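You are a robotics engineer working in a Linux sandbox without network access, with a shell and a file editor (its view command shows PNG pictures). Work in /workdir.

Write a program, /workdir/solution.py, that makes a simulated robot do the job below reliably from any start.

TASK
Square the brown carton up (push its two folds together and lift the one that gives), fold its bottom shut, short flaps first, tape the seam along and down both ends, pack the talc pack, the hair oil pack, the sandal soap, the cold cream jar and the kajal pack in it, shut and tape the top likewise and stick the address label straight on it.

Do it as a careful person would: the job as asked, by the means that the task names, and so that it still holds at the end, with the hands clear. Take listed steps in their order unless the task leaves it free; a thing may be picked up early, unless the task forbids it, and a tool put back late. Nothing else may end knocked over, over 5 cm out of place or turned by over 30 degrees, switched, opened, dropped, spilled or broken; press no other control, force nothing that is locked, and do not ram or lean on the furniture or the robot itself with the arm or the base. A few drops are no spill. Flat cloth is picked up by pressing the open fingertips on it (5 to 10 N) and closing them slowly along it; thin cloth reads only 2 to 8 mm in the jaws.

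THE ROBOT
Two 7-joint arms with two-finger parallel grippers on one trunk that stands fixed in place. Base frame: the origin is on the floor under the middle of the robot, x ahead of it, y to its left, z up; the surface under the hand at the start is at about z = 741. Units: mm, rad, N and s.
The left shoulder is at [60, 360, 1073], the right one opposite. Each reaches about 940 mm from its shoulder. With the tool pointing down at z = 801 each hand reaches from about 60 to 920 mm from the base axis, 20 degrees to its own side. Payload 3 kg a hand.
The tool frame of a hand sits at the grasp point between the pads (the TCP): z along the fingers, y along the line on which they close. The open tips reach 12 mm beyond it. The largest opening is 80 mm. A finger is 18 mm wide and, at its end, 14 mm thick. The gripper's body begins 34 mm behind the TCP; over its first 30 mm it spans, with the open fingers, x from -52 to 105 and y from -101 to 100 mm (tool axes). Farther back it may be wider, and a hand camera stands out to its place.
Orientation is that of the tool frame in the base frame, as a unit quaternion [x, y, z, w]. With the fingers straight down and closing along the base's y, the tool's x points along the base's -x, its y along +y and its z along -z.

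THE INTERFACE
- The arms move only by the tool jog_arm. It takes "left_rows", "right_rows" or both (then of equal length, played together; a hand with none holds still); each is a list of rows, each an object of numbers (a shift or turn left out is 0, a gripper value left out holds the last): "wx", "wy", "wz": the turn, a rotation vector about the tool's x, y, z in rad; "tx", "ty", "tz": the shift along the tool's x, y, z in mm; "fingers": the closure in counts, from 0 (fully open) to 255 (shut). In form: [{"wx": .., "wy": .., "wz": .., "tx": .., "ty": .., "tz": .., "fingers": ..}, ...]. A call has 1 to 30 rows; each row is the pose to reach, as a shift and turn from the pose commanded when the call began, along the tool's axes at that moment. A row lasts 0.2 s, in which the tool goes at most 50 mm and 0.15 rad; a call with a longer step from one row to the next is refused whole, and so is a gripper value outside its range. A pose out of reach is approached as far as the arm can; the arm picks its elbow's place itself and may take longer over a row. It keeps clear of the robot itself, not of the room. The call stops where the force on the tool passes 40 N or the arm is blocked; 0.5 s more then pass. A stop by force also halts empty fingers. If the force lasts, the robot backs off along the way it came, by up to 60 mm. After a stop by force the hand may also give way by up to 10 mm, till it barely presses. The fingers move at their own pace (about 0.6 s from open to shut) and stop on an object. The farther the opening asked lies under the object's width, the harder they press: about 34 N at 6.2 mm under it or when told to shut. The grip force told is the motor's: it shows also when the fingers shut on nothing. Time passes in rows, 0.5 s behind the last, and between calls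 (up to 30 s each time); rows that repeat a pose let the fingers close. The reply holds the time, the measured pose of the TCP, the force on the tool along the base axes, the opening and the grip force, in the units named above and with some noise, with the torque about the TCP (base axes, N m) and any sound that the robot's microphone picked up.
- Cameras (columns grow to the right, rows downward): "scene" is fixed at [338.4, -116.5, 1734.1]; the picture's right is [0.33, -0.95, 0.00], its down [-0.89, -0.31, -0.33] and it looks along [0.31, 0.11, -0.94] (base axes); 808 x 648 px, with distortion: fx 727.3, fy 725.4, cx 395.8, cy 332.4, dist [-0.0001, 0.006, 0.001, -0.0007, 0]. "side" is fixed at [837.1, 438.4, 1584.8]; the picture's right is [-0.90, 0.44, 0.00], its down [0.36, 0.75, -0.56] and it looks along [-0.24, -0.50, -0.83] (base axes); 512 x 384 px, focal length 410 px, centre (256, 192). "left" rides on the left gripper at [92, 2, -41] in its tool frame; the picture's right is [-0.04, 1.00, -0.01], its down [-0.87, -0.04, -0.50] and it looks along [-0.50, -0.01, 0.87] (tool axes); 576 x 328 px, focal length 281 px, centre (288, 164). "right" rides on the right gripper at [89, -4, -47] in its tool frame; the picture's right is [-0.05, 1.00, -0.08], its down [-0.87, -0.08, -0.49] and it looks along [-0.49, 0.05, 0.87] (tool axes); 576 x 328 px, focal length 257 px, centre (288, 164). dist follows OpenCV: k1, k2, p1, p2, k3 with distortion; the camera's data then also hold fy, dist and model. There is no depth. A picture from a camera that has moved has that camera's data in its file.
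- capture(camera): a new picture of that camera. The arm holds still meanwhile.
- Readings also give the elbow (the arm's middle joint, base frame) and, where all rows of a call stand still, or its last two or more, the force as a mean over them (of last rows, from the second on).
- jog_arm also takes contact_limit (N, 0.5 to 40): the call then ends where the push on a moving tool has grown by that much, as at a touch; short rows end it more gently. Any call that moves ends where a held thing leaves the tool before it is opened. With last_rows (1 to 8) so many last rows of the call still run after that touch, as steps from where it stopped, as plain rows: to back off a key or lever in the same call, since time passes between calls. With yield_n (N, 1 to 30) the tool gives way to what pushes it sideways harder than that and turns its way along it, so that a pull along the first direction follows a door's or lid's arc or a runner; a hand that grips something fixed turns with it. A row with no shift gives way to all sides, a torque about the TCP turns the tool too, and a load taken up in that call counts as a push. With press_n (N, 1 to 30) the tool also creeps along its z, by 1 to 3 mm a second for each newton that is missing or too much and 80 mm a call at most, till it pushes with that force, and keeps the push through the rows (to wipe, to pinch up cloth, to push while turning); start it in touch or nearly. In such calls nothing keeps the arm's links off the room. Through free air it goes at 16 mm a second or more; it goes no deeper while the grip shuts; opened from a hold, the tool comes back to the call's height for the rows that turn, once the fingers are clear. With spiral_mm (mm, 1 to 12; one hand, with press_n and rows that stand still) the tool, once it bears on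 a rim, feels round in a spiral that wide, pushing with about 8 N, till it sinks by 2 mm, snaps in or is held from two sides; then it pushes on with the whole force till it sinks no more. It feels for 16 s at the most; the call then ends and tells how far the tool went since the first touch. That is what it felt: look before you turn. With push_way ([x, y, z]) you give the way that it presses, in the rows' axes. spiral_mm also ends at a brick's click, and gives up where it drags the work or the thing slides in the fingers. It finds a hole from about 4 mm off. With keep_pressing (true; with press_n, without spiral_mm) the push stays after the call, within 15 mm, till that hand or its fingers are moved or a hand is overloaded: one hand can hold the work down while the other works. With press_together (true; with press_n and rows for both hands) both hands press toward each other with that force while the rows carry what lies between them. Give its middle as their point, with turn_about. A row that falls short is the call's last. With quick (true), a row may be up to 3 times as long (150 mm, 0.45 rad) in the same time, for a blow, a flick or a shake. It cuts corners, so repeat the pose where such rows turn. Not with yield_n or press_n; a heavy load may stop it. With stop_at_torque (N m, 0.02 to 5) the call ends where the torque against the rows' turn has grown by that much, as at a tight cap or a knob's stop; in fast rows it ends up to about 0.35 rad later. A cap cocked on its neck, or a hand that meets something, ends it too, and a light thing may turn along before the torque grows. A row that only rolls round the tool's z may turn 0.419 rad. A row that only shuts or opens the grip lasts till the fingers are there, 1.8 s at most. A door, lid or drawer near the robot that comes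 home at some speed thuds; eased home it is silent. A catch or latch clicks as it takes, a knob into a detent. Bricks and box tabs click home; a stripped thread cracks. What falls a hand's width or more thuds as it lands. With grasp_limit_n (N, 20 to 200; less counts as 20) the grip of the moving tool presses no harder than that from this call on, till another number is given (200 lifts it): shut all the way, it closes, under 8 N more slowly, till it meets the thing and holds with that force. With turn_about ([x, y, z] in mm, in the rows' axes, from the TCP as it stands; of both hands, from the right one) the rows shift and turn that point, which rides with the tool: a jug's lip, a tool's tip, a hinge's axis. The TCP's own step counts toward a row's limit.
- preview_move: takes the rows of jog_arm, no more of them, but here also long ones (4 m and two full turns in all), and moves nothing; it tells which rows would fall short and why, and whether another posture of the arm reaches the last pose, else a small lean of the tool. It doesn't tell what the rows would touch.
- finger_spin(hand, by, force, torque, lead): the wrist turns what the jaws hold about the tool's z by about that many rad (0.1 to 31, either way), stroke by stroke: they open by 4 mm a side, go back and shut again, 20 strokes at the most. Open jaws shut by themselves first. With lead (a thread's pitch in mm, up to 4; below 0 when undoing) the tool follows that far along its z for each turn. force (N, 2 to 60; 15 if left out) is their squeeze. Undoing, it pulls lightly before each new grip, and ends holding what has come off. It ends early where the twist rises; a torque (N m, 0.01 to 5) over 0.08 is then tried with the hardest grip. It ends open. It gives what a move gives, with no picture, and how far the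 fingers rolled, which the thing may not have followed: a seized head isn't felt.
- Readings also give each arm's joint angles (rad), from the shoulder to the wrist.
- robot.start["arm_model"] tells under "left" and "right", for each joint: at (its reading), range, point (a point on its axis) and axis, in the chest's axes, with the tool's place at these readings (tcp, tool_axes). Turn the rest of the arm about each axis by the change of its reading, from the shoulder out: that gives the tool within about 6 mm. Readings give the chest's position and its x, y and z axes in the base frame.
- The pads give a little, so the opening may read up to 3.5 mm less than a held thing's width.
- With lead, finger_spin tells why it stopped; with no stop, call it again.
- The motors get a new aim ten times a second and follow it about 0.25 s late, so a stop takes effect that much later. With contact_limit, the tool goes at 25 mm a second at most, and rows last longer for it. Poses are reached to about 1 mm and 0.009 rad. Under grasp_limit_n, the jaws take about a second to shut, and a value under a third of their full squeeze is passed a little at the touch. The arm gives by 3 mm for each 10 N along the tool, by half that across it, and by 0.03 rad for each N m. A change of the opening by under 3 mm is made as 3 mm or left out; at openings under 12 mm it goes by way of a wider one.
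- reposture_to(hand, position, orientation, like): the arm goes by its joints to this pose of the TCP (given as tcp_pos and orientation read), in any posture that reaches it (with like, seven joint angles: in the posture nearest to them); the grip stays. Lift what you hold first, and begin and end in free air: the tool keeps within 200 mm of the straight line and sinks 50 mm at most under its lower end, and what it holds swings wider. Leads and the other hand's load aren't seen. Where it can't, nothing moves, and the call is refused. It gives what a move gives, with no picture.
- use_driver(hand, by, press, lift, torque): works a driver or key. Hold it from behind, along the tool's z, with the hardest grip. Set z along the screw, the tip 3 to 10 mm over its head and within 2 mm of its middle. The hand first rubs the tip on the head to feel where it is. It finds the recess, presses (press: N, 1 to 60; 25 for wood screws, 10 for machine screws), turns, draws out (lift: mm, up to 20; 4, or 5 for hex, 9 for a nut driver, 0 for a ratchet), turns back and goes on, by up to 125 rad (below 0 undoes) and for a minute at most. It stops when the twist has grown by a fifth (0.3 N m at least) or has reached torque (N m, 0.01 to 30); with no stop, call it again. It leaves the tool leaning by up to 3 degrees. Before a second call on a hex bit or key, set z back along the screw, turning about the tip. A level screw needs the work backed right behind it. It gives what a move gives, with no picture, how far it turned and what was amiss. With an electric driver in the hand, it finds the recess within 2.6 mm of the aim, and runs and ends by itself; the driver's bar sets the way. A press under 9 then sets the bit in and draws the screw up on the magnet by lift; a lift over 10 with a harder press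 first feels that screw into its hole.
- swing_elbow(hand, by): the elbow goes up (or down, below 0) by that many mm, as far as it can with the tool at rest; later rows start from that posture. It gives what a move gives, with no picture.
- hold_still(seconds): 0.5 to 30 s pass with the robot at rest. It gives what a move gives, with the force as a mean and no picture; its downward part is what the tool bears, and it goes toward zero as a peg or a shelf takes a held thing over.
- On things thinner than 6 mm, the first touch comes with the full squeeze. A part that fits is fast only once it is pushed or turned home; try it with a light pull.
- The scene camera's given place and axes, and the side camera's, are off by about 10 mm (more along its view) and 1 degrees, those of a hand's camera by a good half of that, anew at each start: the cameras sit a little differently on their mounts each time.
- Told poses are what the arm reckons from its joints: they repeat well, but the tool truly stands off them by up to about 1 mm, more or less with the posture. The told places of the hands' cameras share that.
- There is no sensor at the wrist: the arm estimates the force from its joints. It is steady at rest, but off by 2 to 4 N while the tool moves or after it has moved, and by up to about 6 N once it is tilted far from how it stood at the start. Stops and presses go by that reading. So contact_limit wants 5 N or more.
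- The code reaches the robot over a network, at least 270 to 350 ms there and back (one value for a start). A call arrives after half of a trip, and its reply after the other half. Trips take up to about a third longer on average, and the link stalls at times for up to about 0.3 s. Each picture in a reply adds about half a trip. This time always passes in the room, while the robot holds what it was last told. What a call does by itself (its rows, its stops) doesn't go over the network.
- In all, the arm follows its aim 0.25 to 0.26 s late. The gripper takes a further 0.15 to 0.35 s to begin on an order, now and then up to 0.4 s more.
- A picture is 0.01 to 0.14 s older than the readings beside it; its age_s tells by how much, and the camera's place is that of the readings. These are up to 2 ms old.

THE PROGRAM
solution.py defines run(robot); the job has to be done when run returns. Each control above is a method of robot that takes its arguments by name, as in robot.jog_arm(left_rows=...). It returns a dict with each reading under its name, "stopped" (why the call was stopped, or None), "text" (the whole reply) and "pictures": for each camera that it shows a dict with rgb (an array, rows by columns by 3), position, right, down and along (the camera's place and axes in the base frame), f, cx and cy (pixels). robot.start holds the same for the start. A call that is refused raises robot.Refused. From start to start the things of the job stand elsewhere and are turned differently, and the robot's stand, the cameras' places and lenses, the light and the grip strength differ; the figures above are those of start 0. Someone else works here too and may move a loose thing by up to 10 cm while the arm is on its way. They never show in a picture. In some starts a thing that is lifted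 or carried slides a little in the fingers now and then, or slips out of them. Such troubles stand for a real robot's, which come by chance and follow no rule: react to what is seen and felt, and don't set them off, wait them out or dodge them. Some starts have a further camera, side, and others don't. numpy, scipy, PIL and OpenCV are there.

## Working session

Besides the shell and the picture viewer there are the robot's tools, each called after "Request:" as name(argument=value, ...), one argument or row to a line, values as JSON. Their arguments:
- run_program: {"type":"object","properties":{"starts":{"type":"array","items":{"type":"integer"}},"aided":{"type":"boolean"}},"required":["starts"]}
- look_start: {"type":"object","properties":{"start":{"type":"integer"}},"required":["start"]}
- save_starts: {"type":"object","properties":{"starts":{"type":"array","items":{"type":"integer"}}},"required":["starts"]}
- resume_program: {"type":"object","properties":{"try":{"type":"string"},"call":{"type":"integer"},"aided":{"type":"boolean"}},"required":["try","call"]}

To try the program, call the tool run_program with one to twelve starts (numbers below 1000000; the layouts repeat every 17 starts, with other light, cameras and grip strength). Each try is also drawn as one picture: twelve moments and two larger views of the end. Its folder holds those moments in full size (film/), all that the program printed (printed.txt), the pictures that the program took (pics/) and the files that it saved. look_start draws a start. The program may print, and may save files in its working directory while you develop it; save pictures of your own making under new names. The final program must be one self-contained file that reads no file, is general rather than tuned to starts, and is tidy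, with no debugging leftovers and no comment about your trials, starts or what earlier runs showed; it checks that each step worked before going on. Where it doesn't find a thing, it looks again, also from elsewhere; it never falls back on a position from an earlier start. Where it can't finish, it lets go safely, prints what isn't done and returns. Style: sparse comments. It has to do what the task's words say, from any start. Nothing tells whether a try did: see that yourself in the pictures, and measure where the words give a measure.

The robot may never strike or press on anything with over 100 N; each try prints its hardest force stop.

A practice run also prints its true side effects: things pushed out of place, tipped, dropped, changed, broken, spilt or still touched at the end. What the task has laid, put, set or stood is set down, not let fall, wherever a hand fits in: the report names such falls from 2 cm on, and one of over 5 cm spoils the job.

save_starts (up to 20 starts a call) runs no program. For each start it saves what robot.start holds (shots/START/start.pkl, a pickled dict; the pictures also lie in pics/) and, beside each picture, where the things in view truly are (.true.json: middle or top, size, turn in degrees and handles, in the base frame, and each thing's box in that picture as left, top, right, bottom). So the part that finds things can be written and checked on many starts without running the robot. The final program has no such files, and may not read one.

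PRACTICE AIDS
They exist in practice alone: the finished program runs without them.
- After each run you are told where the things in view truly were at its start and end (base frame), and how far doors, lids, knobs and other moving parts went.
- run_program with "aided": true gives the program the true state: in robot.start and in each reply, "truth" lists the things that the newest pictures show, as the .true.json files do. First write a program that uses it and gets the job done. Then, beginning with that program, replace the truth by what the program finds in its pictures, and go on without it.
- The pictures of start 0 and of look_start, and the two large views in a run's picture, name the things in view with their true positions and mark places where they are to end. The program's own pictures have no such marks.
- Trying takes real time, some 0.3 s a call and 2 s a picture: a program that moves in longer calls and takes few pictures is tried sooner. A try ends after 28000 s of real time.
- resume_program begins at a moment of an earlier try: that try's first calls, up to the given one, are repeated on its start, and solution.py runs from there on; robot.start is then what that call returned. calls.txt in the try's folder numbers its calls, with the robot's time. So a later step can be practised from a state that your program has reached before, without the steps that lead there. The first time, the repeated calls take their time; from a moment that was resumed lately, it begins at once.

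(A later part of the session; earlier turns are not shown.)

Request:
run_program(
  starts=[561,562,563,564,565,566,567,576,4321,77777,250013,808080],
)

```text
start 561: the program ran to its end; ended at 1511 s after 660 calls; force stops 0; side effects: none; picture: runs/134_start561/film.png
truly, at the start (base frame, mm): brown carton middle [653.0, -157.0, 743.0], turned -77.0 degrees; talc pack middle [709.0, 51.0, 756.0], turned -160.0 degrees; brown carton inside top [612.0, -167.0, 820.0], turned -77.0 degrees; hair oil pack middle [850.0, 19.0, 759.0], turned 152.0 degrees; sandal soap middle [587.0, 30.0, 754.0], turned -2.0 degrees; cold cream jar middle [589.0, 223.0, 757.0], turned 78.0 degrees; kajal pack middle [625.0, 121.0, 751.0], turned 98.0 degrees; address label middle [821.0, 178.0, 816.0], turned -95.0 degrees; brown carton back bottom flap middle [603.0, -323.0, 752.0], turned to 0.0 degrees (shut 90.0, open 0.0); brown carton front bottom flap middle [569.0, -177.0, 743.0], turned to 0.0 degrees (shut 90.0, open 0.0); brown carton back wall middle [687.0, -303.0, 752.0], turned to 178.0 degrees (shut 90.0, open 0.0); brown carton left bottom flap middle [565.0, -142.0, 750.0], turned to 0.0 degrees (shut 90.0, open 0.0); brown carton left wall middle [645.0, -123.0, 750.0], turned to 2.0 degrees (shut 90.0, open 0.0); brown carton back top flap middle [771.0, -284.0, 752.0], turned to 0.0 degrees (shut 90.0, open 0.0); label feeder middle [847.0, 176.0, 779.0], turned -95.0 degrees; brown carton front top flap middle [737.0, -138.0, 743.0], turned to 0.0 degrees (shut 90.0, open 0.0)
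truly, at the end (base frame, mm): brown carton middle [654.0, -164.0, 791.0], turned -8.0 degrees; talc pack middle [713.0, -249.0, 763.0], turned -100.0 degrees; brown carton inside top [643.0, -240.0, 749.0], turned -8.0 degrees; hair oil pack middle [573.0, -218.0, 766.0], turned -100.0 degrees; sandal soap middle [639.0, -231.0, 758.0], turned 81.0 degrees; cold cream jar middle [638.0, -227.0, 787.0], turned 111.0 degrees; kajal pack middle [700.0, -246.0, 787.0], turned 80.0 degrees; address label middle [648.0, -209.0, 841.0], turned -98.0 degrees; brown carton back top flap middle [638.0, -278.0, 839.0], turned to 90.2 degrees (shut 90.0, open 0.0); brown carton left top flap middle [570.0, -230.0, 836.0], turned to 89.9 degrees (shut 90.0, open 0.0); brown carton back wall middle [632.0, -316.0, 791.0], turned to 90.2 degrees (shut 90.0, open 0.0); brown carton left wall middle [532.0, -224.0, 791.0], turned to 89.8 degrees (shut 90.0, open 0.0)
truly, parts that move: brown carton back bottom flap turns from 90 (shut) to 0 (open) degrees: 0 at the start, 0 to 90.3 on the way, 90 at the end; brown carton front bottom flap turns from 90 (shut) to 0 (open) degrees: 0 at the start, 0 to 90.3 on the way, 90 at the end; brown carton back wall turns from 90 (shut) to 0 (open) degrees: 178 at the start, 47.8 to 178 on the way, 90.2 at the end; brown carton left bottom flap turns from 90 (shut) to 0 (open) degrees: 0 at the start, 0 to 101.3 on the way, 89.7 at the end; brown carton left wall turns from 90 (shut) to 0 (open) degrees: 2 at the start, 2 to 132.2 on the way, 89.8 at the end; brown carton back top flap turns from 90 (shut) to 0 (open) degrees: 0 at the start, -44.4 to 90.3 on the way, 90.2 at the end; brown carton front top flap turns from 90 (shut) to 0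 (open) degrees: 0 at the start, -35.2 to 90.3 on the way, 90.2 at the end; brown carton left top flap turns from 90 (shut) to 0 (open) degrees: 0 at the start, -34 to 100.6 on the way, 89.9 at the end
Trying to pack the cold cream jar: the right hand has missed its hold.
The parcel is packed, taped and labelled.

start 562: the program ran to its end; ended at 1656 s after 746 calls; force stops 0; side effects: none; picture: runs/134_start562/film.png
truly, at the start (base frame, mm): brown carton middle [730.0, -171.0, 732.0], turned -84.0 degrees; talc pack middle [906.0, -96.0, 745.0], turned -91.0 degrees; brown carton inside top [688.0, -176.0, 809.0], turned -84.0 degrees; hair oil pack middle [843.0, 7.0, 748.0], turned 5.0 degrees; sandal soap middle [692.0, -9.0, 744.0], turned -82.0 degrees; cold cream jar middle [642.0, 178.0, 748.0], turned 56.0 degrees; kajal pack middle [582.0, 21.0, 740.0], turned -159.0 degrees; address label middle [830.0, 134.0, 805.0], turned -91.0 degrees; brown carton front bottom flap middle [644.0, -181.0, 732.0], turned to 0.0 degrees (shut 90.0, open 0.0); brown carton back bottom flap middle [661.0, -330.0, 741.0], turned to 0.0 degrees (shut 90.0, open 0.0); brown carton left bottom flap middle [644.0, -145.0, 739.0], turned to 0.0 degrees (shut 90.0, open 0.0); brown carton right bottom flap middle [668.0, -364.0, 735.0], turned to -0.0 degrees (shut 90.0, open 0.0); brown carton left wall middle [726.0, -136.0, 739.0], turned to 2.0 degrees (shut 90.0, open 0.0); brown carton back wall middle [746.0, -320.0, 741.0], turned to 178.0 degrees (shut 90.0, open 0.0); label feeder middle [856.0, 133.0, 768.0], turned -91.0 degrees; brown carton left top flap middle [808.0, -127.0, 739.0], turned to 0.0 degrees (shut 90.0, open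 0.0)
truly, at the end (base frame, mm): brown carton middle [656.0, -164.0, 780.0], turned -9.0 degrees; talc pack middle [709.0, -249.0, 763.0], turned 83.0 degrees; brown carton inside top [644.0, -240.0, 738.0], turned -9.0 degrees; hair oil pack middle [574.0, -216.0, 755.0], turned 79.0 degrees; sandal soap middle [641.0, -230.0, 747.0], turned 80.0 degrees; cold cream jar middle [639.0, -228.0, 778.0], turned 94.0 degrees; address label middle [650.0, -210.0, 830.0], turned -100.0 degrees; brown carton back top flap middle [638.0, -278.0, 828.0], turned to 90.2 degrees (shut 90.0, open 0.0); brown carton left top flap middle [571.0, -228.0, 825.0], turned to 89.9 degrees (shut 90.0, open 0.0); brown carton back wall middle [632.0, -316.0, 780.0], turned to 90.2 degrees (shut 90.0, open 0.0); brown carton left wall middle [534.0, -222.0, 780.0], turned to 89.8 degrees (shut 90.0, open 0.0); red tape gun middle [734.0, -580.0, 759.0], turned 65.0 degrees
truly, parts that move: brown carton front bottom flap turns from 90 (shut) to 0 (open) degrees: 0 at the start, 0 to 90.3 on the way, 90 at the end; brown carton back bottom flap turns from 90 (shut) to 0 (open) degrees: 0 at the start, 0 to 90.3 on the way, 90 at the end; brown carton left bottom flap turns from 90 (shut) to 0 (open) degrees: 0 at the start, 0 to 102.4 on the way, 89.7 at the end; brown carton right bottom flap turns from 90 (shut) to 0 (open) degrees: -0 at the start, -0 to 103.8 on the way, 89.7 at the end; brown carton left wall turns from 90 (shut) to 0 (open) degrees: 2 at the start, 2 to 132.2 on the way, 89.8 at the end; brown carton back wall turns from 90 (shut) to 0 (open) degrees: 178 at the start, 47.8 to 178 on the way, 90.2 at the end; brown carton left top flap turns from 90 (shut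) to 0 (open) degrees: 0 at the start, -34.3 to 104.6 on the way, 89.9 at the end; brown carton front top flap turns from 90 (shut) to 0 (open) degrees: 0 at the start, -34.8 to 90.3 on the way, 90.2 at the end
Trying to pack the sandal soap: what the right hand held has slipped out.
The parcel is packed, taped and labelled.

start 563: the program ran to its end; ended at 1583 s after 706 calls; force stops 0; side effects: none; picture: runs/134_start563/film.png
truly, at the start (base frame, mm): brown carton middle [727.0, -17.0, 732.0], turned -100.0 degrees; talc pack middle [886.0, 201.0, 744.0], turned -164.0 degrees; brown carton inside top [685.0, -10.0, 809.0], turned -100.0 degrees; hair oil pack middle [556.0, 155.0, 747.0], turned -70.0 degrees; sandal soap middle [542.0, 331.0, 743.0], turned 0.0 degrees; cold cream jar middle [632.0, 384.0, 748.0], turned 25.0 degrees; kajal pack middle [672.0, 253.0, 740.0], turned 150.0 degrees; address label middle [774.0, 313.0, 805.0], turned -83.0 degrees; brown carton back bottom flap middle [616.0, -150.0, 741.0], turned to 0.0 degrees (shut 90.0, open 0.0); brown carton right bottom flap middle [614.0, -185.0, 735.0], turned to -0.0 degrees (shut 90.0, open 0.0); brown carton back wall middle [701.0, -165.0, 741.0], turned to 178.0 degrees (shut 90.0, open 0.0); brown carton front bottom flap middle [642.0, -3.0, 732.0], turned to 0.0 degrees (shut 90.0, open 0.0); brown carton left bottom flap middle [652.0, 31.0, 739.0], turned to 0.0 degrees (shut 90.0, open 0.0); brown carton back top flap middle [786.0, -180.0, 741.0], turned to 0.0 degrees (shut 90.0, open 0.0); brown carton left wall middle [733.0, 17.0, 739.0], turned to 2.0 degrees (shut 90.0, open 0.0); brown carton front top flap middle [812.0, -32.0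, 732.0], turned to 0.0 degrees (shut 90.0, open 0.0)
truly, at the end (base frame, mm): brown carton middle [649.0, -129.0, 780.0], turned -8.0 degrees; talc pack middle [707.0, -212.0, 752.0], turned -100.0 degrees; brown carton inside top [638.0, -205.0, 738.0], turned -8.0 degrees; hair oil pack middle [569.0, -182.0, 754.0], turned -100.0 degrees; sandal soap middle [633.0, -194.0, 746.0], turned 81.0 degrees; cold cream jar middle [632.0, -193.0, 777.0], turned 44.0 degrees; kajal pack middle [695.0, -210.0, 775.0], turned -99.0 degrees; address label middle [645.0, -175.0, 830.0], turned -98.0 degrees; brown carton back top flap middle [633.0, -243.0, 828.0], turned to 90.2 degrees (shut 90.0, open 0.0); brown carton back wall middle [628.0, -281.0, 780.0], turned to 90.3 degrees (shut 90.0, open 0.0); brown carton left top flap middle [566.0, -194.0, 825.0], turned to 89.9 degrees (shut 90.0, open 0.0); brown carton left wall middle [528.0, -189.0, 780.0], turned to 89.7 degrees (shut 90.0, open 0.0)
truly, parts that move: brown carton back bottom flap turns from 90 (shut) to 0 (open) degrees: 0 at the start, 0 to 90.3 on the way, 90 at the end; brown carton right bottom flap turns from 90 (shut) to 0 (open) degrees: -0 at the start, -0 to 103.5 on the way, 89.7 at the end; brown carton back wall turns from 90 (shut) to 0 (open) degrees: 178 at the start, 47.8 to 178 on the way, 90.3 at the end; brown carton front bottom flap turns from 90 (shut) to 0 (open) degrees: 0 at the start, 0 to 90.3 on the way, 90 at the end; brown carton left bottom flap turns from 90 (shut) to 0 (open) degrees: 0 at the start, 0 to 101.6 on the way, 89.7 at the end; brown carton back top flap turns from 90 (shut) to 0 (open) degrees: 0 at the start, -44.7 to 90.3 on the way, 90.2 at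 the end; brown carton left wall turns from 90 (shut) to 0 (open) degrees: 2 at the start, 2 to 132.2 on the way, 89.7 at the end; brown carton front top flap turns from 90 (shut) to 0 (open) degrees: 0 at the start, -34.6 to 90.3 on the way, 90.2 at the end
The parcel is packed, taped and labelled.

start 564: the program ran to its end; ended at 1486 s after 653 calls; force stops 0; side effects: none; picture: runs/134_start564/film.png
truly, at the start (base frame, mm): brown carton middle [694.0, -178.0, 748.0], turned -99.0 degrees; talc pack middle [885.0, -43.0, 761.0], turned 102.0 degrees; brown carton inside top [652.0, -172.0, 825.0], turned -99.0 degrees; hair oil pack middle [642.0, 95.0, 764.0], turned -75.0 degrees; sandal soap middle [745.0, 52.0, 760.0], turned 32.0 degrees; cold cream jar middle [572.0, 109.0, 763.0], turned -142.0 degrees; kajal pack middle [554.0, -25.0, 756.0], turned -102.0 degrees; address label middle [851.0, 180.0, 822.0], turned -93.0 degrees; brown carton back bottom flap middle [586.0, -313.0, 757.0], turned to 0.0 degrees (shut 90.0, open 0.0); brown carton front bottom flap middle [609.0, -165.0, 748.0], turned to 0.0 degrees (shut 90.0, open 0.0); brown carton right bottom flap middle [584.0, -348.0, 751.0], turned to -0.0 degrees (shut 90.0, open 0.0); brown carton back wall middle [671.0, -326.0, 757.0], turned to 178.0 degrees (shut 90.0, open 0.0); brown carton left bottom flap middle [618.0, -131.0, 755.0], turned to 0.0 degrees (shut 90.0, open 0.0); brown carton right wall middle [665.0, -361.0, 751.0], turned to 2.0 degrees (shut 90.0, open 0.0); brown carton left wall middle [699.0, -144.0, 755.0], turned to 2.0 degrees (shut 90.0, open 0.0); brown carton back top flap middle [756.0, -340.0, 757.0], turned to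 0.0 degrees (shut 90.0, open 0.0)
truly, at the end (base frame, mm): brown carton middle [653.0, -164.0, 796.0], turned -8.0 degrees; talc pack middle [714.0, -251.0, 768.0], turned -100.0 degrees; brown carton inside top [642.0, -240.0, 754.0], turned -8.0 degrees; hair oil pack middle [575.0, -220.0, 771.0], turned -100.0 degrees; sandal soap middle [638.0, -232.0, 763.0], turned 81.0 degrees; kajal pack middle [700.0, -249.0, 792.0], turned 80.0 degrees; address label middle [649.0, -209.0, 847.0], turned -98.0 degrees; brown carton back top flap middle [637.0, -279.0, 845.0], turned to 90.2 degrees (shut 90.0, open 0.0); brown carton left top flap middle [570.0, -230.0, 841.0], turned to 89.9 degrees (shut 90.0, open 0.0); brown carton back wall middle [632.0, -317.0, 797.0], turned to 90.2 degrees (shut 90.0, open 0.0); brown carton left wall middle [532.0, -225.0, 797.0], turned to 89.8 degrees (shut 90.0, open 0.0)
truly, parts that move: brown carton back bottom flap turns from 90 (shut) to 0 (open) degrees: 0 at the start, 0 to 90.3 on the way, 90 at the end; brown carton front bottom flap turns from 90 (shut) to 0 (open) degrees: 0 at the start, 0 to 90.3 on the way, 90 at the end; brown carton right bottom flap turns from 90 (shut) to 0 (open) degrees: -0 at the start, -0 to 103.9 on the way, 89.7 at the end; brown carton back wall turns from 90 (shut) to 0 (open) degrees: 178 at the start, 47.5 to 178 on the way, 90.2 at the end; brown carton left bottom flap turns from 90 (shut) to 0 (open) degrees: 0 at the start, 0 to 101.5 on the way, 89.7 at the end; brown carton right wall turns from 90 (shut) to 0 (open) degrees: 2 at the start, 2 to 132.5 on the way, 89.8 at the end; brown carton left wall turns from 90 (shut) to 0 (open) degrees: 2 at the start, 2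 to 101.7 on the way, 89.8 at the end; brown carton back top flap turns from 90 (shut) to 0 (open) degrees: 0 at the start, -45.2 to 90.3 on the way, 90.2 at the end
The parcel is packed, taped and labelled.

start 565: the program ran to its end; ended at 1521 s after 677 calls; force stops 0; side effects: none; picture: runs/134_start565/film.png
truly, at the start (base frame, mm): brown carton middle [670.0, -121.0, 737.0], turned -79.0 degrees; talc pack middle [907.0, 118.0, 749.0], turned -110.0 degrees; brown carton inside top [628.0, -128.0, 813.0], turned -79.0 degrees; hair oil pack middle [716.0, 118.0, 752.0], turned 161.0 degrees; sandal soap middle [595.0, 196.0, 748.0], turned 97.0 degrees; cold cream jar middle [675.0, 288.0, 751.0], turned -22.0 degrees; kajal pack middle [595.0, 92.0, 745.0], turned -94.0 degrees; address label middle [817.0, 278.0, 810.0], turned -76.0 degrees; brown carton back bottom flap middle [613.0, -284.0, 746.0], turned to 0.0 degrees (shut 90.0, open 0.0); brown carton back wall middle [698.0, -268.0, 746.0], turned to 178.0 degrees (shut 90.0, open 0.0); brown carton front bottom flap middle [585.0, -137.0, 737.0], turned to 0.0 degrees (shut 90.0, open 0.0); brown carton left bottom flap middle [582.0, -101.0, 743.0], turned to 0.0 degrees (shut 90.0, open 0.0); brown carton left wall middle [663.0, -86.0, 743.0], turned to 2.0 degrees (shut 90.0, open 0.0); brown carton back top flap middle [782.0, -252.0, 746.0], turned to 0.0 degrees (shut 90.0, open 0.0); brown carton front top flap middle [755.0, -104.0, 737.0], turned to 0.0 degrees (shut 90.0, open 0.0); brown carton left top flap middle [744.0, -71.0, 743.0], turned to 0.0 degrees (shut 90.0, open 0.0)
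truly, at the end (base frame, mm): brown carton middle [656.0, -163.0, 785.0], turned -9.0 degrees; talc pack middle [714.0, -247.0, 756.0], turned -100.0 degrees; brown carton inside top [644.0, -239.0, 743.0], turned -9.0 degrees; hair oil pack middle [577.0, -215.0, 759.0], turned -101.0 degrees; sandal soap middle [641.0, -229.0, 751.0], turned 80.0 degrees; cold cream jar middle [641.0, -226.0, 780.0], turned 15.0 degrees; kajal pack middle [699.0, -246.0, 780.0], turned 80.0 degrees; address label middle [649.0, -208.0, 835.0], turned -99.0 degrees; brown carton back top flap middle [638.0, -277.0, 833.0], turned to 90.2 degrees (shut 90.0, open 0.0); brown carton left top flap middle [571.0, -228.0, 829.0], turned to 89.9 degrees (shut 90.0, open 0.0); brown carton back wall middle [633.0, -315.0, 785.0], turned to 90.2 degrees (shut 90.0, open 0.0); brown carton left wall middle [534.0, -222.0, 785.0], turned to 89.8 degrees (shut 90.0, open 0.0)
truly, parts that move: brown carton back bottom flap turns from 90 (shut) to 0 (open) degrees: 0 at the start, 0 to 90.3 on the way, 90 at the end; brown carton back wall turns from 90 (shut) to 0 (open) degrees: 178 at the start, 48 to 178 on the way, 90.2 at the end; brown carton front bottom flap turns from 90 (shut) to 0 (open) degrees: 0 at the start, 0 to 90.3 on the way, 90 at the end; brown carton left bottom flap turns from 90 (shut) to 0 (open) degrees: 0 at the start, 0 to 102.1 on the way, 89.7 at the end; brown carton left wall turns from 90 (shut) to 0 (open) degrees: 2 at the start, 2 to 132 on the way, 89.8 at the end; brown carton back top flap turns from 90 (shut) to 0 (open) degrees: 0 at the start, -43.7 to 90.3 on the way, 90.2 at the end; brown carton front top flap turns from 90 (shut) to 0 (open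) degrees: 0 at the start, -34.9 to 90.3 on the way, 90.2 at the end; brown carton left top flap turns from 90 (shut) to 0 (open) degrees: 0 at the start, -34.1 to 101.2 on the way, 89.9 at the end
The parcel is packed, taped and labelled.

start 566: the program ran to its end; ended at 1573 s after 705 calls; force stops 0; side effects: none; picture: runs/134_start566/film.png
truly, at the start (base frame, mm): brown carton middle [691.0, -49.0, 737.0], turned -92.0 degrees; talc pack middle [832.0, 181.0, 750.0], turned 18.0 degrees; brown carton inside top [649.0, -48.0, 814.0], turned -92.0 degrees; hair oil pack middle [704.0, 165.0, 753.0], turned -66.0 degrees; sandal soap middle [546.0, 186.0, 749.0], turned -97.0 degrees; cold cream jar middle [554.0, 363.0, 751.0], turned -12.0 degrees; kajal pack middle [608.0, 247.0, 745.0], turned 86.0 degrees; address label middle [777.0, 316.0, 810.0], turned -80.0 degrees; brown carton back wall middle [687.0, -199.0, 746.0], turned to 178.0 degrees (shut 90.0, open 0.0); brown carton back bottom flap middle [601.0, -196.0, 746.0], turned to 0.0 degrees (shut 90.0, open 0.0); brown carton back top flap middle [773.0, -202.0, 746.0], turned to 0.0 degrees (shut 90.0, open 0.0); brown carton front bottom flap middle [605.0, -47.0, 737.0], turned to 0.0 degrees (shut 90.0, open 0.0); brown carton left wall middle [692.0, -14.0, 743.0], turned to 2.0 degrees (shut 90.0, open 0.0); label feeder middle [803.0, 320.0, 773.0], turned -80.0 degrees; brown carton left bottom flap middle [610.0, -12.0, 743.0], turned to 0.0 degrees (shut 90.0, open 0.0); brown carton front top flap middle [778.0, -52.0, 737.0], turned to 0.0 degrees (shut 90.0, open 0.0)
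truly, at the end (base frame, mm): brown carton middle [652.0, -139.0, 785.0], turned -8.0 degrees; talc pack middle [715.0, -226.0, 757.0], turned 80.0 degrees; brown carton inside top [641.0, -215.0, 743.0], turned -8.0 degrees; hair oil pack middle [575.0, -199.0, 760.0], turned -100.0 degrees; sandal soap middle [639.0, -207.0, 752.0], turned -100.0 degrees; cold cream jar middle [636.0, -205.0, 781.0], turned 5.0 degrees; kajal pack middle [702.0, -223.0, 782.0], turned -101.0 degrees; address label middle [649.0, -181.0, 835.0], turned -99.0 degrees; brown carton back top flap middle [638.0, -254.0, 833.0], turned to 90.2 degrees (shut 90.0, open 0.0); brown carton back wall middle [632.0, -291.0, 785.0], turned to 91.1 degrees (shut 90.0, open 0.0); brown carton left top flap middle [569.0, -204.0, 829.0], turned to 89.9 degrees (shut 90.0, open 0.0); brown carton left wall middle [532.0, -199.0, 785.0], turned to 88.9 degrees (shut 90.0, open 0.0)
truly, parts that move: brown carton back wall turns from 90 (shut) to 0 (open) degrees: 178 at the start, 47.7 to 178 on the way, 91.1 at the end; brown carton back bottom flap turns from 90 (shut) to 0 (open) degrees: 0 at the start, 0 to 90.3 on the way, 90 at the end; brown carton back top flap turns from 90 (shut) to 0 (open) degrees: 0 at the start, -43.8 to 90.3 on the way, 90.2 at the end; brown carton front bottom flap turns from 90 (shut) to 0 (open) degrees: 0 at the start, 0 to 90.3 on the way, 90 at the end; brown carton left wall turns from 90 (shut) to 0 (open) degrees: 2 at the start, 2 to 132.3 on the way, 88.9 at the end; brown carton left bottom flap turns from 90 (shut) to 0 (open) degrees: 0 at the start, 0 to 102.3 on the way, 89.7 at the end; brown carton front top flap turns from 90 (shut) to 0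 (open) degrees: 0 at the start, -35.2 to 90.3 on the way, 90.2 at the end; brown carton left top flap turns from 90 (shut) to 0 (open) degrees: 0 at the start, -34.7 to 102 on the way, 89.9 at the end
The parcel is packed, taped and labelled.

start 567: the program ran to its end; ended at 1475 s after 644 calls; force stops 0; side effects: none; picture: runs/134_start567/film.png
truly, at the start (base frame, mm): brown carton middle [712.0, -253.0, 750.0], turned -102.0 degrees; talc pack middle [635.0, -51.0, 763.0], turned 162.0 degrees; brown carton inside top [671.0, -244.0, 826.0], turned -102.0 degrees; hair oil pack middle [575.0, 127.0, 766.0], turned 88.0 degrees; sandal soap middle [745.0, 47.0, 761.0], turned -21.0 degrees; cold cream jar middle [652.0, 172.0, 766.0], turned -170.0 degrees; kajal pack middle [853.0, -47.0, 758.0], turned 43.0 degrees; address label middle [857.0, 103.0, 823.0], turned -79.0 degrees; brown carton back bottom flap middle [597.0, -382.0, 759.0], turned to 0.0 degrees (shut 90.0, open 0.0); brown carton front bottom flap middle [628.0, -235.0, 750.0], turned to 0.0 degrees (shut 90.0, open 0.0); brown carton left bottom flap middle [639.0, -202.0, 756.0], turned to 0.0 degrees (shut 90.0, open 0.0); brown carton right bottom flap middle [594.0, -417.0, 752.0], turned to -0.0 degrees (shut 90.0, open 0.0); brown carton back wall middle [682.0, -400.0, 759.0], turned to 178.0 degrees (shut 90.0, open 0.0); brown carton left wall middle [719.0, -218.0, 756.0], turned to 2.0 degrees (shut 90.0, open 0.0); brown carton right wall middle [675.0, -434.0, 752.0], turned to 2.0 degrees (shut 90.0, open 0.0); brown carton back top flap middle [766.0, -417.0, 759.0], turned to 0.0 degrees (shut 90.0, open 0.0)
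truly, at the end (base frame, mm): brown carton middle [651.0, -163.0, 798.0], turned -9.0 degrees; talc pack middle [712.0, -248.0, 770.0], turned -101.0 degrees; brown carton inside top [640.0, -239.0, 756.0], turned -9.0 degrees; hair oil pack middle [572.0, -219.0, 773.0], turned -101.0 degrees; sandal soap middle [637.0, -230.0, 765.0], turned 81.0 degrees; cold cream jar middle [636.0, -225.0, 797.0], turned -131.0 degrees; kajal pack middle [701.0, -245.0, 796.0], turned 80.0 degrees; address label middle [649.0, -208.0, 848.0], turned -98.0 degrees; brown carton back top flap middle [636.0, -277.0, 846.0], turned to 90.2 degrees (shut 90.0, open 0.0); brown carton left top flap middle [568.0, -227.0, 842.0], turned to 89.9 degrees (shut 90.0, open 0.0); brown carton back wall middle [631.0, -315.0, 798.0], turned to 91.0 degrees (shut 90.0, open 0.0); brown carton left wall middle [530.0, -222.0, 798.0], turned to 89.0 degrees (shut 90.0, open 0.0)
truly, parts that move: brown carton back bottom flap turns from 90 (shut) to 0 (open) degrees: 0 at the start, 0 to 90.3 on the way, 90 at the end; brown carton front bottom flap turns from 90 (shut) to 0 (open) degrees: 0 at the start, 0 to 90.3 on the way, 90 at the end; brown carton left bottom flap turns from 90 (shut) to 0 (open) degrees: 0 at the start, 0 to 101.1 on the way, 89.7 at the end; brown carton right bottom flap turns from 90 (shut) to 0 (open) degrees: -0 at the start, -0 to 102.4 on the way, 89.7 at the end; brown carton back wall turns from 90 (shut) to 0 (open) degrees: 178 at the start, 47.8 to 178 on the way, 91 at the end; brown carton left wall turns from 90 (shut) to 0 (open) degrees: 2 at the start, 2 to 100.6 on the way, 89 at the end; brown carton right wall turns from 90 (shut) to 0 (open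) degrees: 2 at the start, 2 to 132.2 on the way, 89 at the end; brown carton back top flap turns from 90 (shut) to 0 (open) degrees: 0 at the start, -43.1 to 90.3 on the way, 90.2 at the end
The parcel is packed, taped and labelled.

start 576: the program ran to its end; ended at 946 s after 405 calls; force stops 0; side effects: none; picture: runs/134_start576/film.png
truly, at the start (base frame, mm): brown carton middle [790.0, -258.0, 749.0], turned -116.0 degrees; talc pack middle [838.0, -14.0, 762.0], turned -93.0 degrees; brown carton inside top [752.0, -240.0, 826.0], turned -116.0 degrees; hair oil pack middle [698.0, -21.0, 765.0], turned 0.0 degrees; sandal soap middle [735.0, 184.0, 760.0], turned 83.0 degrees; cold cream jar middle [642.0, 89.0, 765.0], turned 98.0 degrees; kajal pack middle [659.0, -151.0, 757.0], turned 79.0 degrees; address label middle [865.0, 118.0, 822.0], turned -98.0 degrees; brown carton back bottom flap middle [647.0, -356.0, 758.0], turned to 0.0 degrees (shut 90.0, open 0.0); brown carton back wall middle [725.0, -393.0, 758.0], turned to 178.0 degrees (shut 90.0, open 0.0); brown carton front bottom flap middle [713.0, -221.0, 749.0], turned to 0.0 degrees (shut 90.0, open 0.0); brown carton left bottom flap middle [731.0, -191.0, 755.0], turned to 0.0 degrees (shut 90.0, open 0.0); label feeder middle [890.0, 114.0, 785.0], turned -98.0 degrees; brown carton back top flap middle [803.0, -431.0, 758.0], turned to 0.0 degrees (shut 90.0, open 0.0); brown carton left wall middle [806.0, -227.0, 755.0], turned to 2.0 degrees (shut 90.0, open 0.0)
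truly, at the end (base frame, mm): brown carton middle [737.0, -273.0, 797.0], turned -83.0 degrees; talc pack middle [678.0, -39.0, 762.0], turned -136.0 degrees; brown carton inside top [661.0, -282.0, 755.0], turned -83.0 degrees; hair oil pack middle [625.0, 164.0, 765.0], turned 45.0 degrees; sandal soap middle [735.0, 184.0, 760.0], turned 83.0 degrees; cold cream jar middle [642.0, 89.0, 765.0], turned 98.0 degrees; kajal pack middle [737.0, 60.0, 757.0], turned 156.0 degrees; address label middle [865.0, 118.0, 822.0], turned -98.0 degrees; brown carton back top flap middle [562.0, -295.0, 876.0], turned to -35.3 degrees (shut 90.0, open 0.0); brown carton right top flap middle [677.0, -415.0, 873.0], turned to -33.5 degrees (shut 90.0, open 0.0); brown carton back wall middle [584.0, -293.0, 797.0], turned to 90.3 degrees (shut 90.0, open 0.0); brown carton right wall middle [674.0, -394.0, 797.0], turned to 89.7 degrees (shut 90.0, open 0.0); brown carton right bottom flap middle [669.0, -356.0, 753.0], turned to 89.8 degrees (shut 90.0, open 0.0); brown carton back bottom flap middle [622.0, -288.0, 749.0], turned to 90.1 degrees (shut 90.0, open 0.0)
truly, parts that move: brown carton back bottom flap turns from 90 (shut) to 0 (open) degrees: 0 at the start, 0 to 90.3 on the way, 90.1 at the end; brown carton back wall turns from 90 (shut) to 0 (open) degrees: 178 at the start, 47.7 to 178 on the way, 90.3 at the end; brown carton front bottom flap turns from 90 (shut) to 0 (open) degrees: 0 at the start, 0 to 90.3 on the way, 90.1 at the end; brown carton left bottom flap turns from 90 (shut) to 0 (open) degrees: 0 at the start, 0 to 100.9 on the way, 89.8 at the end; brown carton back top flap turns from 90 (shut) to 0 (open) degrees: 0 at the start, -35.4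 to 0.5 on the way, -35.3 at the end; brown carton left wall turns from 90 (shut) to 0 (open) degrees: 2 at the start, 2 to 132.3 on the way, 89.7 at the end; brown carton left top flap turns from 90 (shut) to 0 (open) degrees: 0 at the start, -34.1 to 0 on the way, -34.1 at the end; brown carton front top flap turns from 90 (shut) to 0 (open) degrees: 0 at the start, -34.9 to 0.1 on the way, -34.8 at the end
Trying to square the carton up: the left hand is stopped short of the hair oil pack.
Trying to pack the talc pack: the right hand can't reach [696. -24. 891.].
Trying to pack the talc pack: the right hand can't reach [696. -24. 891.].
Trying to pack the talc pack: the right hand can't reach [696. -24. 891.].
Trying to pack the talc pack: the right hand can't reach [696. -24. 891.].
Not done: pack the talc pack; pack the hair oil pack; pack the sandal soap; pack the cold cream jar; pack the kajal pack; raise the long flaps; fold the top shut; tape the top; stick the label on; press the label down; put the tape gun back.

start 4321: the program ran to its end; ended at 462 s after 185 calls; force stops 1, the hardest at 46 N; side effects: none; picture: runs/134_start4321/film.png
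truly, at the start (base frame, mm): brown carton middle [694.0, -178.0, 748.0], turned -99.0 degrees; talc pack middle [885.0, -43.0, 761.0], turned 102.0 degrees; brown carton inside top [652.0, -172.0, 825.0], turned -99.0 degrees; hair oil pack middle [642.0, 95.0, 764.0], turned -75.0 degrees; sandal soap middle [745.0, 52.0, 760.0], turned 32.0 degrees; cold cream jar middle [572.0, 109.0, 763.0], turned -142.0 degrees; kajal pack middle [554.0, -25.0, 756.0], turned -102.0 degrees; address label middle [851.0, 180.0, 822.0], turned -93.0 degrees; brown carton back bottom flap middle [586.0, -313.0, 757.0], turned to 0.0 degrees (shut 90.0, open 0.0); brown carton right bottom flap middle [584.0, -348.0, 751.0], turned to -0.0 degrees (shut 90.0, open 0.0); brown carton back wall middle [671.0, -326.0, 757.0], turned to 178.0 degrees (shut 90.0, open 0.0); brown carton right wall middle [665.0, -361.0, 751.0], turned to 2.0 degrees (shut 90.0, open 0.0); brown carton front bottom flap middle [609.0, -165.0, 748.0], turned to 0.0 degrees (shut 90.0, open 0.0); brown carton left bottom flap middle [618.0, -131.0, 755.0], turned to 0.0 degrees (shut 90.0, open 0.0); brown carton back top flap middle [756.0, -340.0, 757.0], turned to 0.0 degrees (shut 90.0, open 0.0); brown carton right top flap middle [747.0, -374.0, 751.0], turned to -0.0 degrees (shut 90.0, open 0.0)
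truly, at the end (base frame, mm): brown carton middle [689.0, -267.0, 871.0], turned -87.0 degrees; talc pack middle [558.0, 199.0, 761.0], turned 0.0 degrees; brown carton inside top [765.0, -263.0, 913.0], turned -87.0 degrees; hair oil pack middle [642.0, 95.0, 764.0], turned -75.0 degrees; sandal soap middle [745.0, 52.0, 760.0], turned 32.0 degrees; cold cream jar middle [572.0, 109.0, 763.0], turned -142.0 degrees; kajal pack middle [559.0, -1.0, 756.0], turned -155.0 degrees; address label middle [851.0, 180.0, 822.0], turned -93.0 degrees; brown carton front bottom flap middle [689.0, -267.0, 957.0], turned to 0.1 degrees (shut 90.0, open 0.0); brown carton right bottom flap middle [774.0, -359.0, 938.0], turned to 51.9 degrees (shut 90.0, open 0.0); brown carton right wall middle [770.0, -388.0, 871.0], turned to 79.1 degrees (shut 90.0, open 0.0)
truly, parts that move: brown carton back bottom flap turns from 90 (shut) to 0 (open) degrees: 0 at the start, -27.3 to 0 on the way, -10.9 at the end; brown carton right bottom flap turns from 90 (shut) to 0 (open) degrees: -0 at the start, -0 to 91 on the way, 51.9 at the end; brown carton back wall turns from 90 (shut) to 0 (open) degrees: 178 at the start, 47.7 to 178 on the way, 100.9 at the end; brown carton right wall turns from 90 (shut) to 0 (open) degrees: 2 at the start, 2 to 132.3 on the way, 79.1 at the end; brown carton front bottom flap turns from 90 (shut) to 0 (open) degrees: 0 at the start, -9.9 to 1.9 on the way, 0.1 at the end; brown carton left bottom flap turns from 90 (shut) to 0 (open) degrees: 0 at the start, 0 to 21.5 on the way, 8.7 at the end; brown carton back top flap turns from 90 (shut) to 0 (open) degrees: 0 at the start, 0 to 0.6 on the way, 0.6 at the end; brown carton right top flap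 turns from 90 (shut) to 0 (open) degrees: -0 at the start, -0 to -0 on the way, 0 at the end
Trying to fold the bottom shut: a move was stopped: stopped in row 11 (left hand): the force on the tool passed its limit at 46 N (the readings are from after the stop); the commanded pose is now the measured one.
Trying to fold the bottom shut: the left hand can't reach [ 700. -118.  982.].
Trying to fold the bottom shut: the left hand can't reach [ 699. -120.  982.].
Trying to fold the bottom shut: the left hand can't reach [ 699. -121.  982.].
Not done: fold the bottom shut; tape the bottom; turn the carton over; spread the long flaps; turn the carton round; spread the short flaps; pack the talc pack; pack the hair oil pack; pack the sandal soap; pack the cold cream jar; pack the kajal pack; raise the long flaps; fold the top shut; tape the top; stick the label on; press the label down; put the tape gun back.

start 77777: the program ran to its end; ended at 1604 s after 707 calls; force stops 0; side effects: none; picture: runs/134_start77777/film.png
truly, at the start (base frame, mm): brown carton middle [727.0, -17.0, 732.0], turned -100.0 degrees; talc pack middle [886.0, 201.0, 744.0], turned -164.0 degrees; brown carton inside top [685.0, -10.0, 809.0], turned -100.0 degrees; hair oil pack middle [556.0, 155.0, 747.0], turned -70.0 degrees; sandal soap middle [542.0, 331.0, 743.0], turned 0.0 degrees; cold cream jar middle [632.0, 384.0, 748.0], turned 25.0 degrees; kajal pack middle [672.0, 253.0, 740.0], turned 150.0 degrees; address label middle [774.0, 313.0, 805.0], turned -83.0 degrees; brown carton back bottom flap middle [616.0, -150.0, 741.0], turned to 0.0 degrees (shut 90.0, open 0.0); brown carton right bottom flap middle [614.0, -185.0, 735.0], turned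 to -0.0 degrees (shut 90.0, open 0.0); brown carton front bottom flap middle [642.0, -3.0, 732.0], turned to 0.0 degrees (shut 90.0, open 0.0); brown carton left bottom flap middle [652.0, 31.0, 739.0], turned to 0.0 degrees (shut 90.0, open 0.0); brown carton back wall middle [701.0, -165.0, 741.0], turned to 178.0 degrees (shut 90.0, open 0.0); brown carton right wall middle [695.0, -200.0, 735.0], turned to 2.0 degrees (shut 90.0, open 0.0); brown carton left wall middle [733.0, 17.0, 739.0], turned to 2.0 degrees (shut 90.0, open 0.0); label feeder middle [800.0, 316.0, 768.0], turned -83.0 degrees
truly, at the end (base frame, mm): brown carton middle [657.0, -129.0, 780.0], turned -9.0 degrees; talc pack middle [716.0, -216.0, 752.0], turned -101.0 degrees; brown carton inside top [645.0, -204.0, 738.0], turned -9.0 degrees; hair oil pack middle [577.0, -185.0, 754.0], turned -101.0 degrees; sandal soap middle [641.0, -196.0, 746.0], turned 80.0 degrees; cold cream jar middle [638.0, -194.0, 777.0], turned 44.0 degrees; kajal pack middle [703.0, -213.0, 775.0], turned -101.0 degrees; address label middle [649.0, -173.0, 830.0], turned -99.0 degrees; brown carton back top flap middle [640.0, -243.0, 828.0], turned to 90.2 degrees (shut 90.0, open 0.0); brown carton back wall middle [634.0, -280.0, 780.0], turned to 90.2 degrees (shut 90.0, open 0.0); brown carton left top flap middle [573.0, -193.0, 825.0], turned to 89.9 degrees (shut 90.0, open 0.0)
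truly, parts that move: brown carton back bottom flap turns from 90 (shut) to 0 (open) degrees: 0 at the start, 0 to 90.3 on the way, 90 at the end; brown carton right bottom flap turns from 90 (shut) to 0 (open) degrees: -0 at the start, -0 to 101.8 on the way, 89.7 at the end; brown carton front bottom flap turns from 90 (shut) to 0 (open) degrees: 0 at the start, 0 to 90.3 on the way, 90 at the end; brown carton left bottom flap turns from 90 (shut) to 0 (open) degrees: 0 at the start, 0 to 101.7 on the way, 89.7 at the end; brown carton back wall turns from 90 (shut) to 0 (open) degrees: 178 at the start, 47.7 to 178 on the way, 90.2 at the end; brown carton right wall turns from 90 (shut) to 0 (open) degrees: 2 at the start, 2 to 132.3 on the way, 89.8 at the end; brown carton left wall turns from 90 (shut) to 0 (open) degrees: 2 at the start, 2 to 132.3 on the way, 89.8 at the end; brown carton left top flap turns from 90 (shut) to 0 (open) degrees: 0 at the start, -33.9 to 102.6 on the way, 89.9 at the end
The parcel is packed, taped and labelled.

start 250013: the program ran to its end; ended at 1681 s after 734 calls; force stops 0; side effects: none; picture: runs/134_start250013/film.png
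truly, at the start (base frame, mm): brown carton middle [766.0, -186.0, 735.0], turned -102.0 degrees; talc pack middle [652.0, 193.0, 749.0], turned -105.0 degrees; brown carton inside top [724.0, -178.0, 812.0], turned -102.0 degrees; hair oil pack middle [638.0, 47.0, 752.0], turned -121.0 degrees; sandal soap middle [746.0, 90.0, 748.0], turned -70.0 degrees; cold cream jar middle [760.0, 238.0, 751.0], turned 52.0 degrees; kajal pack middle [826.0, 2.0, 744.0], turned -104.0 degrees; address label middle [865.0, 155.0, 809.0], turned -71.0 degrees; brown carton back bottom flap middle [650.0, -315.0, 745.0], turned to 0.0 degrees (shut 90.0, open 0.0); label feeder middle [890.0, 163.0, 771.0], turned -71.0 degrees; brown carton front bottom flap middle [681.0, -169.0, 735.0], turned to 0.0 degrees (shut 90.0, open 0.0); brown carton right bottom flap middle [647.0, -351.0, 738.0], turned to -0.0 degrees (shut 90.0, open 0.0); brown carton left bottom flap middle [692.0, -135.0, 742.0], turned to 0.0 degrees (shut 90.0, open 0.0); brown carton back wall middle [735.0, -333.0, 745.0], turned to 178.0 degrees (shut 90.0, open 0.0); brown carton right wall middle [728.0, -368.0, 738.0], turned to 2.0 degrees (shut 90.0, open 0.0); brown carton left wall middle [773.0, -152.0, 742.0], turned to 2.0 degrees (shut 90.0, open 0.0)
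truly, at the end (base frame, mm): brown carton middle [656.0, -164.0, 784.0], turned -10.0 degrees; talc pack middle [718.0, -250.0, 757.0], turned -101.0 degrees; brown carton inside top [643.0, -240.0, 742.0], turned -10.0 degrees; hair oil pack middle [575.0, -215.0, 760.0], turned -100.0 degrees; sandal soap middle [640.0, -230.0, 751.0], turned -100.0 degrees; cold cream jar middle [642.0, -224.0, 783.0], turned 105.0 degrees; kajal pack middle [704.0, -247.0, 783.0], turned -101.0 degrees; address label middle [653.0, -207.0, 834.0], turned -99.0 degrees; brown carton back top flap middle [639.0, -278.0, 832.0], turned to 90.1 degrees (shut 90.0, open 0.0); brown carton left top flap middle [572.0, -227.0, 828.0], turned to 89.9 degrees (shut 90.0, open 0.0); brown carton back wall middle [633.0, -316.0, 784.0], turned to 91.0 degrees (shut 90.0, open 0.0); brown carton left wall middle [534.0, -221.0, 784.0], turned to 89.0 degrees (shut 90.0, open 0.0); red tape gun middle [705.0, -612.0, 763.0], turned -56.0 degrees
truly, parts that move: brown carton back bottom flap turns from 90 (shut) to 0 (open) degrees: 0 at the start, 0 to 90.3 on the way, 90 at the end; brown carton front bottom flap turns from 90 (shut) to 0 (open) degrees: 0 at the start, 0 to 90.3 on the way, 90 at the end; brown carton right bottom flap turns from 90 (shut) to 0 (open) degrees: -0 at the start, -0 to 98.6 on the way, 89.7 at the end; brown carton left bottom flap turns from 90 (shut) to 0 (open) degrees: 0 at the start, 0 to 98.7 on the way, 89.7 at the end; brown carton back wall turns from 90 (shut) to 0 (open) degrees: 178 at the start, 48.3 to 178 on the way, 91 at the end; brown carton right wall turns from 90 (shut) to 0 (open) degrees: 2 at the start, 2 to 131.7 on the way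, 89 at the end; brown carton left wall turns from 90 (shut) to 0 (open) degrees: 2 at the start, 2 to 131.7 on the way, 89 at the end; brown carton left top flap turns from 90 (shut) to 0 (open) degrees: 0 at the start, -33.5 to 98.7 on the way, 89.9 at the end
Trying to pack the cold cream jar: what the right hand held has slipped out.
The parcel is packed, taped and labelled.

start 808080: the program ran to its end; ended at 1585 s after 699 calls; force stops 0; side effects: none; picture: runs/134_start808080/film.png
truly, at the start (base frame, mm): brown carton middle [727.0, -18.0, 732.0], turned -100.0 degrees; talc pack middle [886.0, 200.0, 744.0], turned -164.0 degrees; brown carton inside top [685.0, -10.0, 809.0], turned -100.0 degrees; hair oil pack middle [556.0, 155.0, 747.0], turned -70.0 degrees; sandal soap middle [542.0, 331.0, 743.0], turned 0.0 degrees; cold cream jar middle [632.0, 384.0, 748.0], turned 25.0 degrees; kajal pack middle [672.0, 253.0, 740.0], turned 150.0 degrees; address label middle [774.0, 313.0, 805.0], turned -83.0 degrees; brown carton back bottom flap middle [616.0, -150.0, 741.0], turned to 0.0 degrees (shut 90.0, open 0.0); brown carton back wall middle [701.0, -165.0, 741.0], turned to 178.0 degrees (shut 90.0, open 0.0); brown carton front bottom flap middle [642.0, -3.0, 732.0], turned to 0.0 degrees (shut 90.0, open 0.0); brown carton back top flap middle [786.0, -180.0, 741.0], turned to 0.0 degrees (shut 90.0, open 0.0); brown carton left bottom flap middle [652.0, 31.0, 739.0], turned to 0.0 degrees (shut 90.0, open 0.0); brown carton left wall middle [733.0, 17.0, 739.0], turned to 2.0 degrees (shut 90.0, open 0.0); brown carton front top flap middle [812.0, -32.0, 732.0], turned to 0.0 degrees (shut 90.0, open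 0.0); brown carton left top flap middle [814.0, 3.0, 739.0], turned to 0.0 degrees (shut 90.0, open 0.0)
truly, at the end (base frame, mm): brown carton middle [654.0, -128.0, 780.0], turned -9.0 degrees; talc pack middle [711.0, -214.0, 752.0], turned -100.0 degrees; brown carton inside top [642.0, -204.0, 738.0], turned -9.0 degrees; hair oil pack middle [574.0, -184.0, 754.0], turned -101.0 degrees; sandal soap middle [639.0, -196.0, 746.0], turned 81.0 degrees; cold cream jar middle [637.0, -192.0, 777.0], turned 45.0 degrees; kajal pack middle [700.0, -211.0, 775.0], turned -100.0 degrees; address label middle [649.0, -173.0, 830.0], turned -98.0 degrees; brown carton back top flap middle [636.0, -242.0, 828.0], turned to 90.2 degrees (shut 90.0, open 0.0); brown carton back wall middle [631.0, -280.0, 780.0], turned to 90.1 degrees (shut 90.0, open 0.0); brown carton left top flap middle [569.0, -193.0, 825.0], turned to 89.9 degrees (shut 90.0, open 0.0); brown carton left wall middle [531.0, -187.0, 780.0], turned to 89.9 degrees (shut 90.0, open 0.0)
truly, parts that move: brown carton back bottom flap turns from 90 (shut) to 0 (open) degrees: 0 at the start, 0 to 90.3 on the way, 90 at the end; brown carton back wall turns from 90 (shut) to 0 (open) degrees: 178 at the start, 48.2 to 178 on the way, 90.1 at the end; brown carton front bottom flap turns from 90 (shut) to 0 (open) degrees: 0 at the start, 0 to 90.3 on the way, 90 at the end; brown carton back top flap turns from 90 (shut) to 0 (open) degrees: 0 at the start, -43.4 to 90.3 on the way, 90.2 at the end; brown carton left bottom flap turns from 90 (shut) to 0 (open) degrees: 0 at the start, 0 to 102.8 on the way, 89.7 at the end; brown carton left wall turns from 90 (shut) to 0 (open) degrees: 2 at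 the start, 2 to 131.8 on the way, 89.9 at the end; brown carton front top flap turns from 90 (shut) to 0 (open) degrees: 0 at the start, -35.6 to 90.3 on the way, 90.2 at the end; brown carton left top flap turns from 90 (shut) to 0 (open) degrees: 0 at the start, -34.5 to 102.7 on the way, 89.9 at the end
The parcel is packed, taped and labelled.
```

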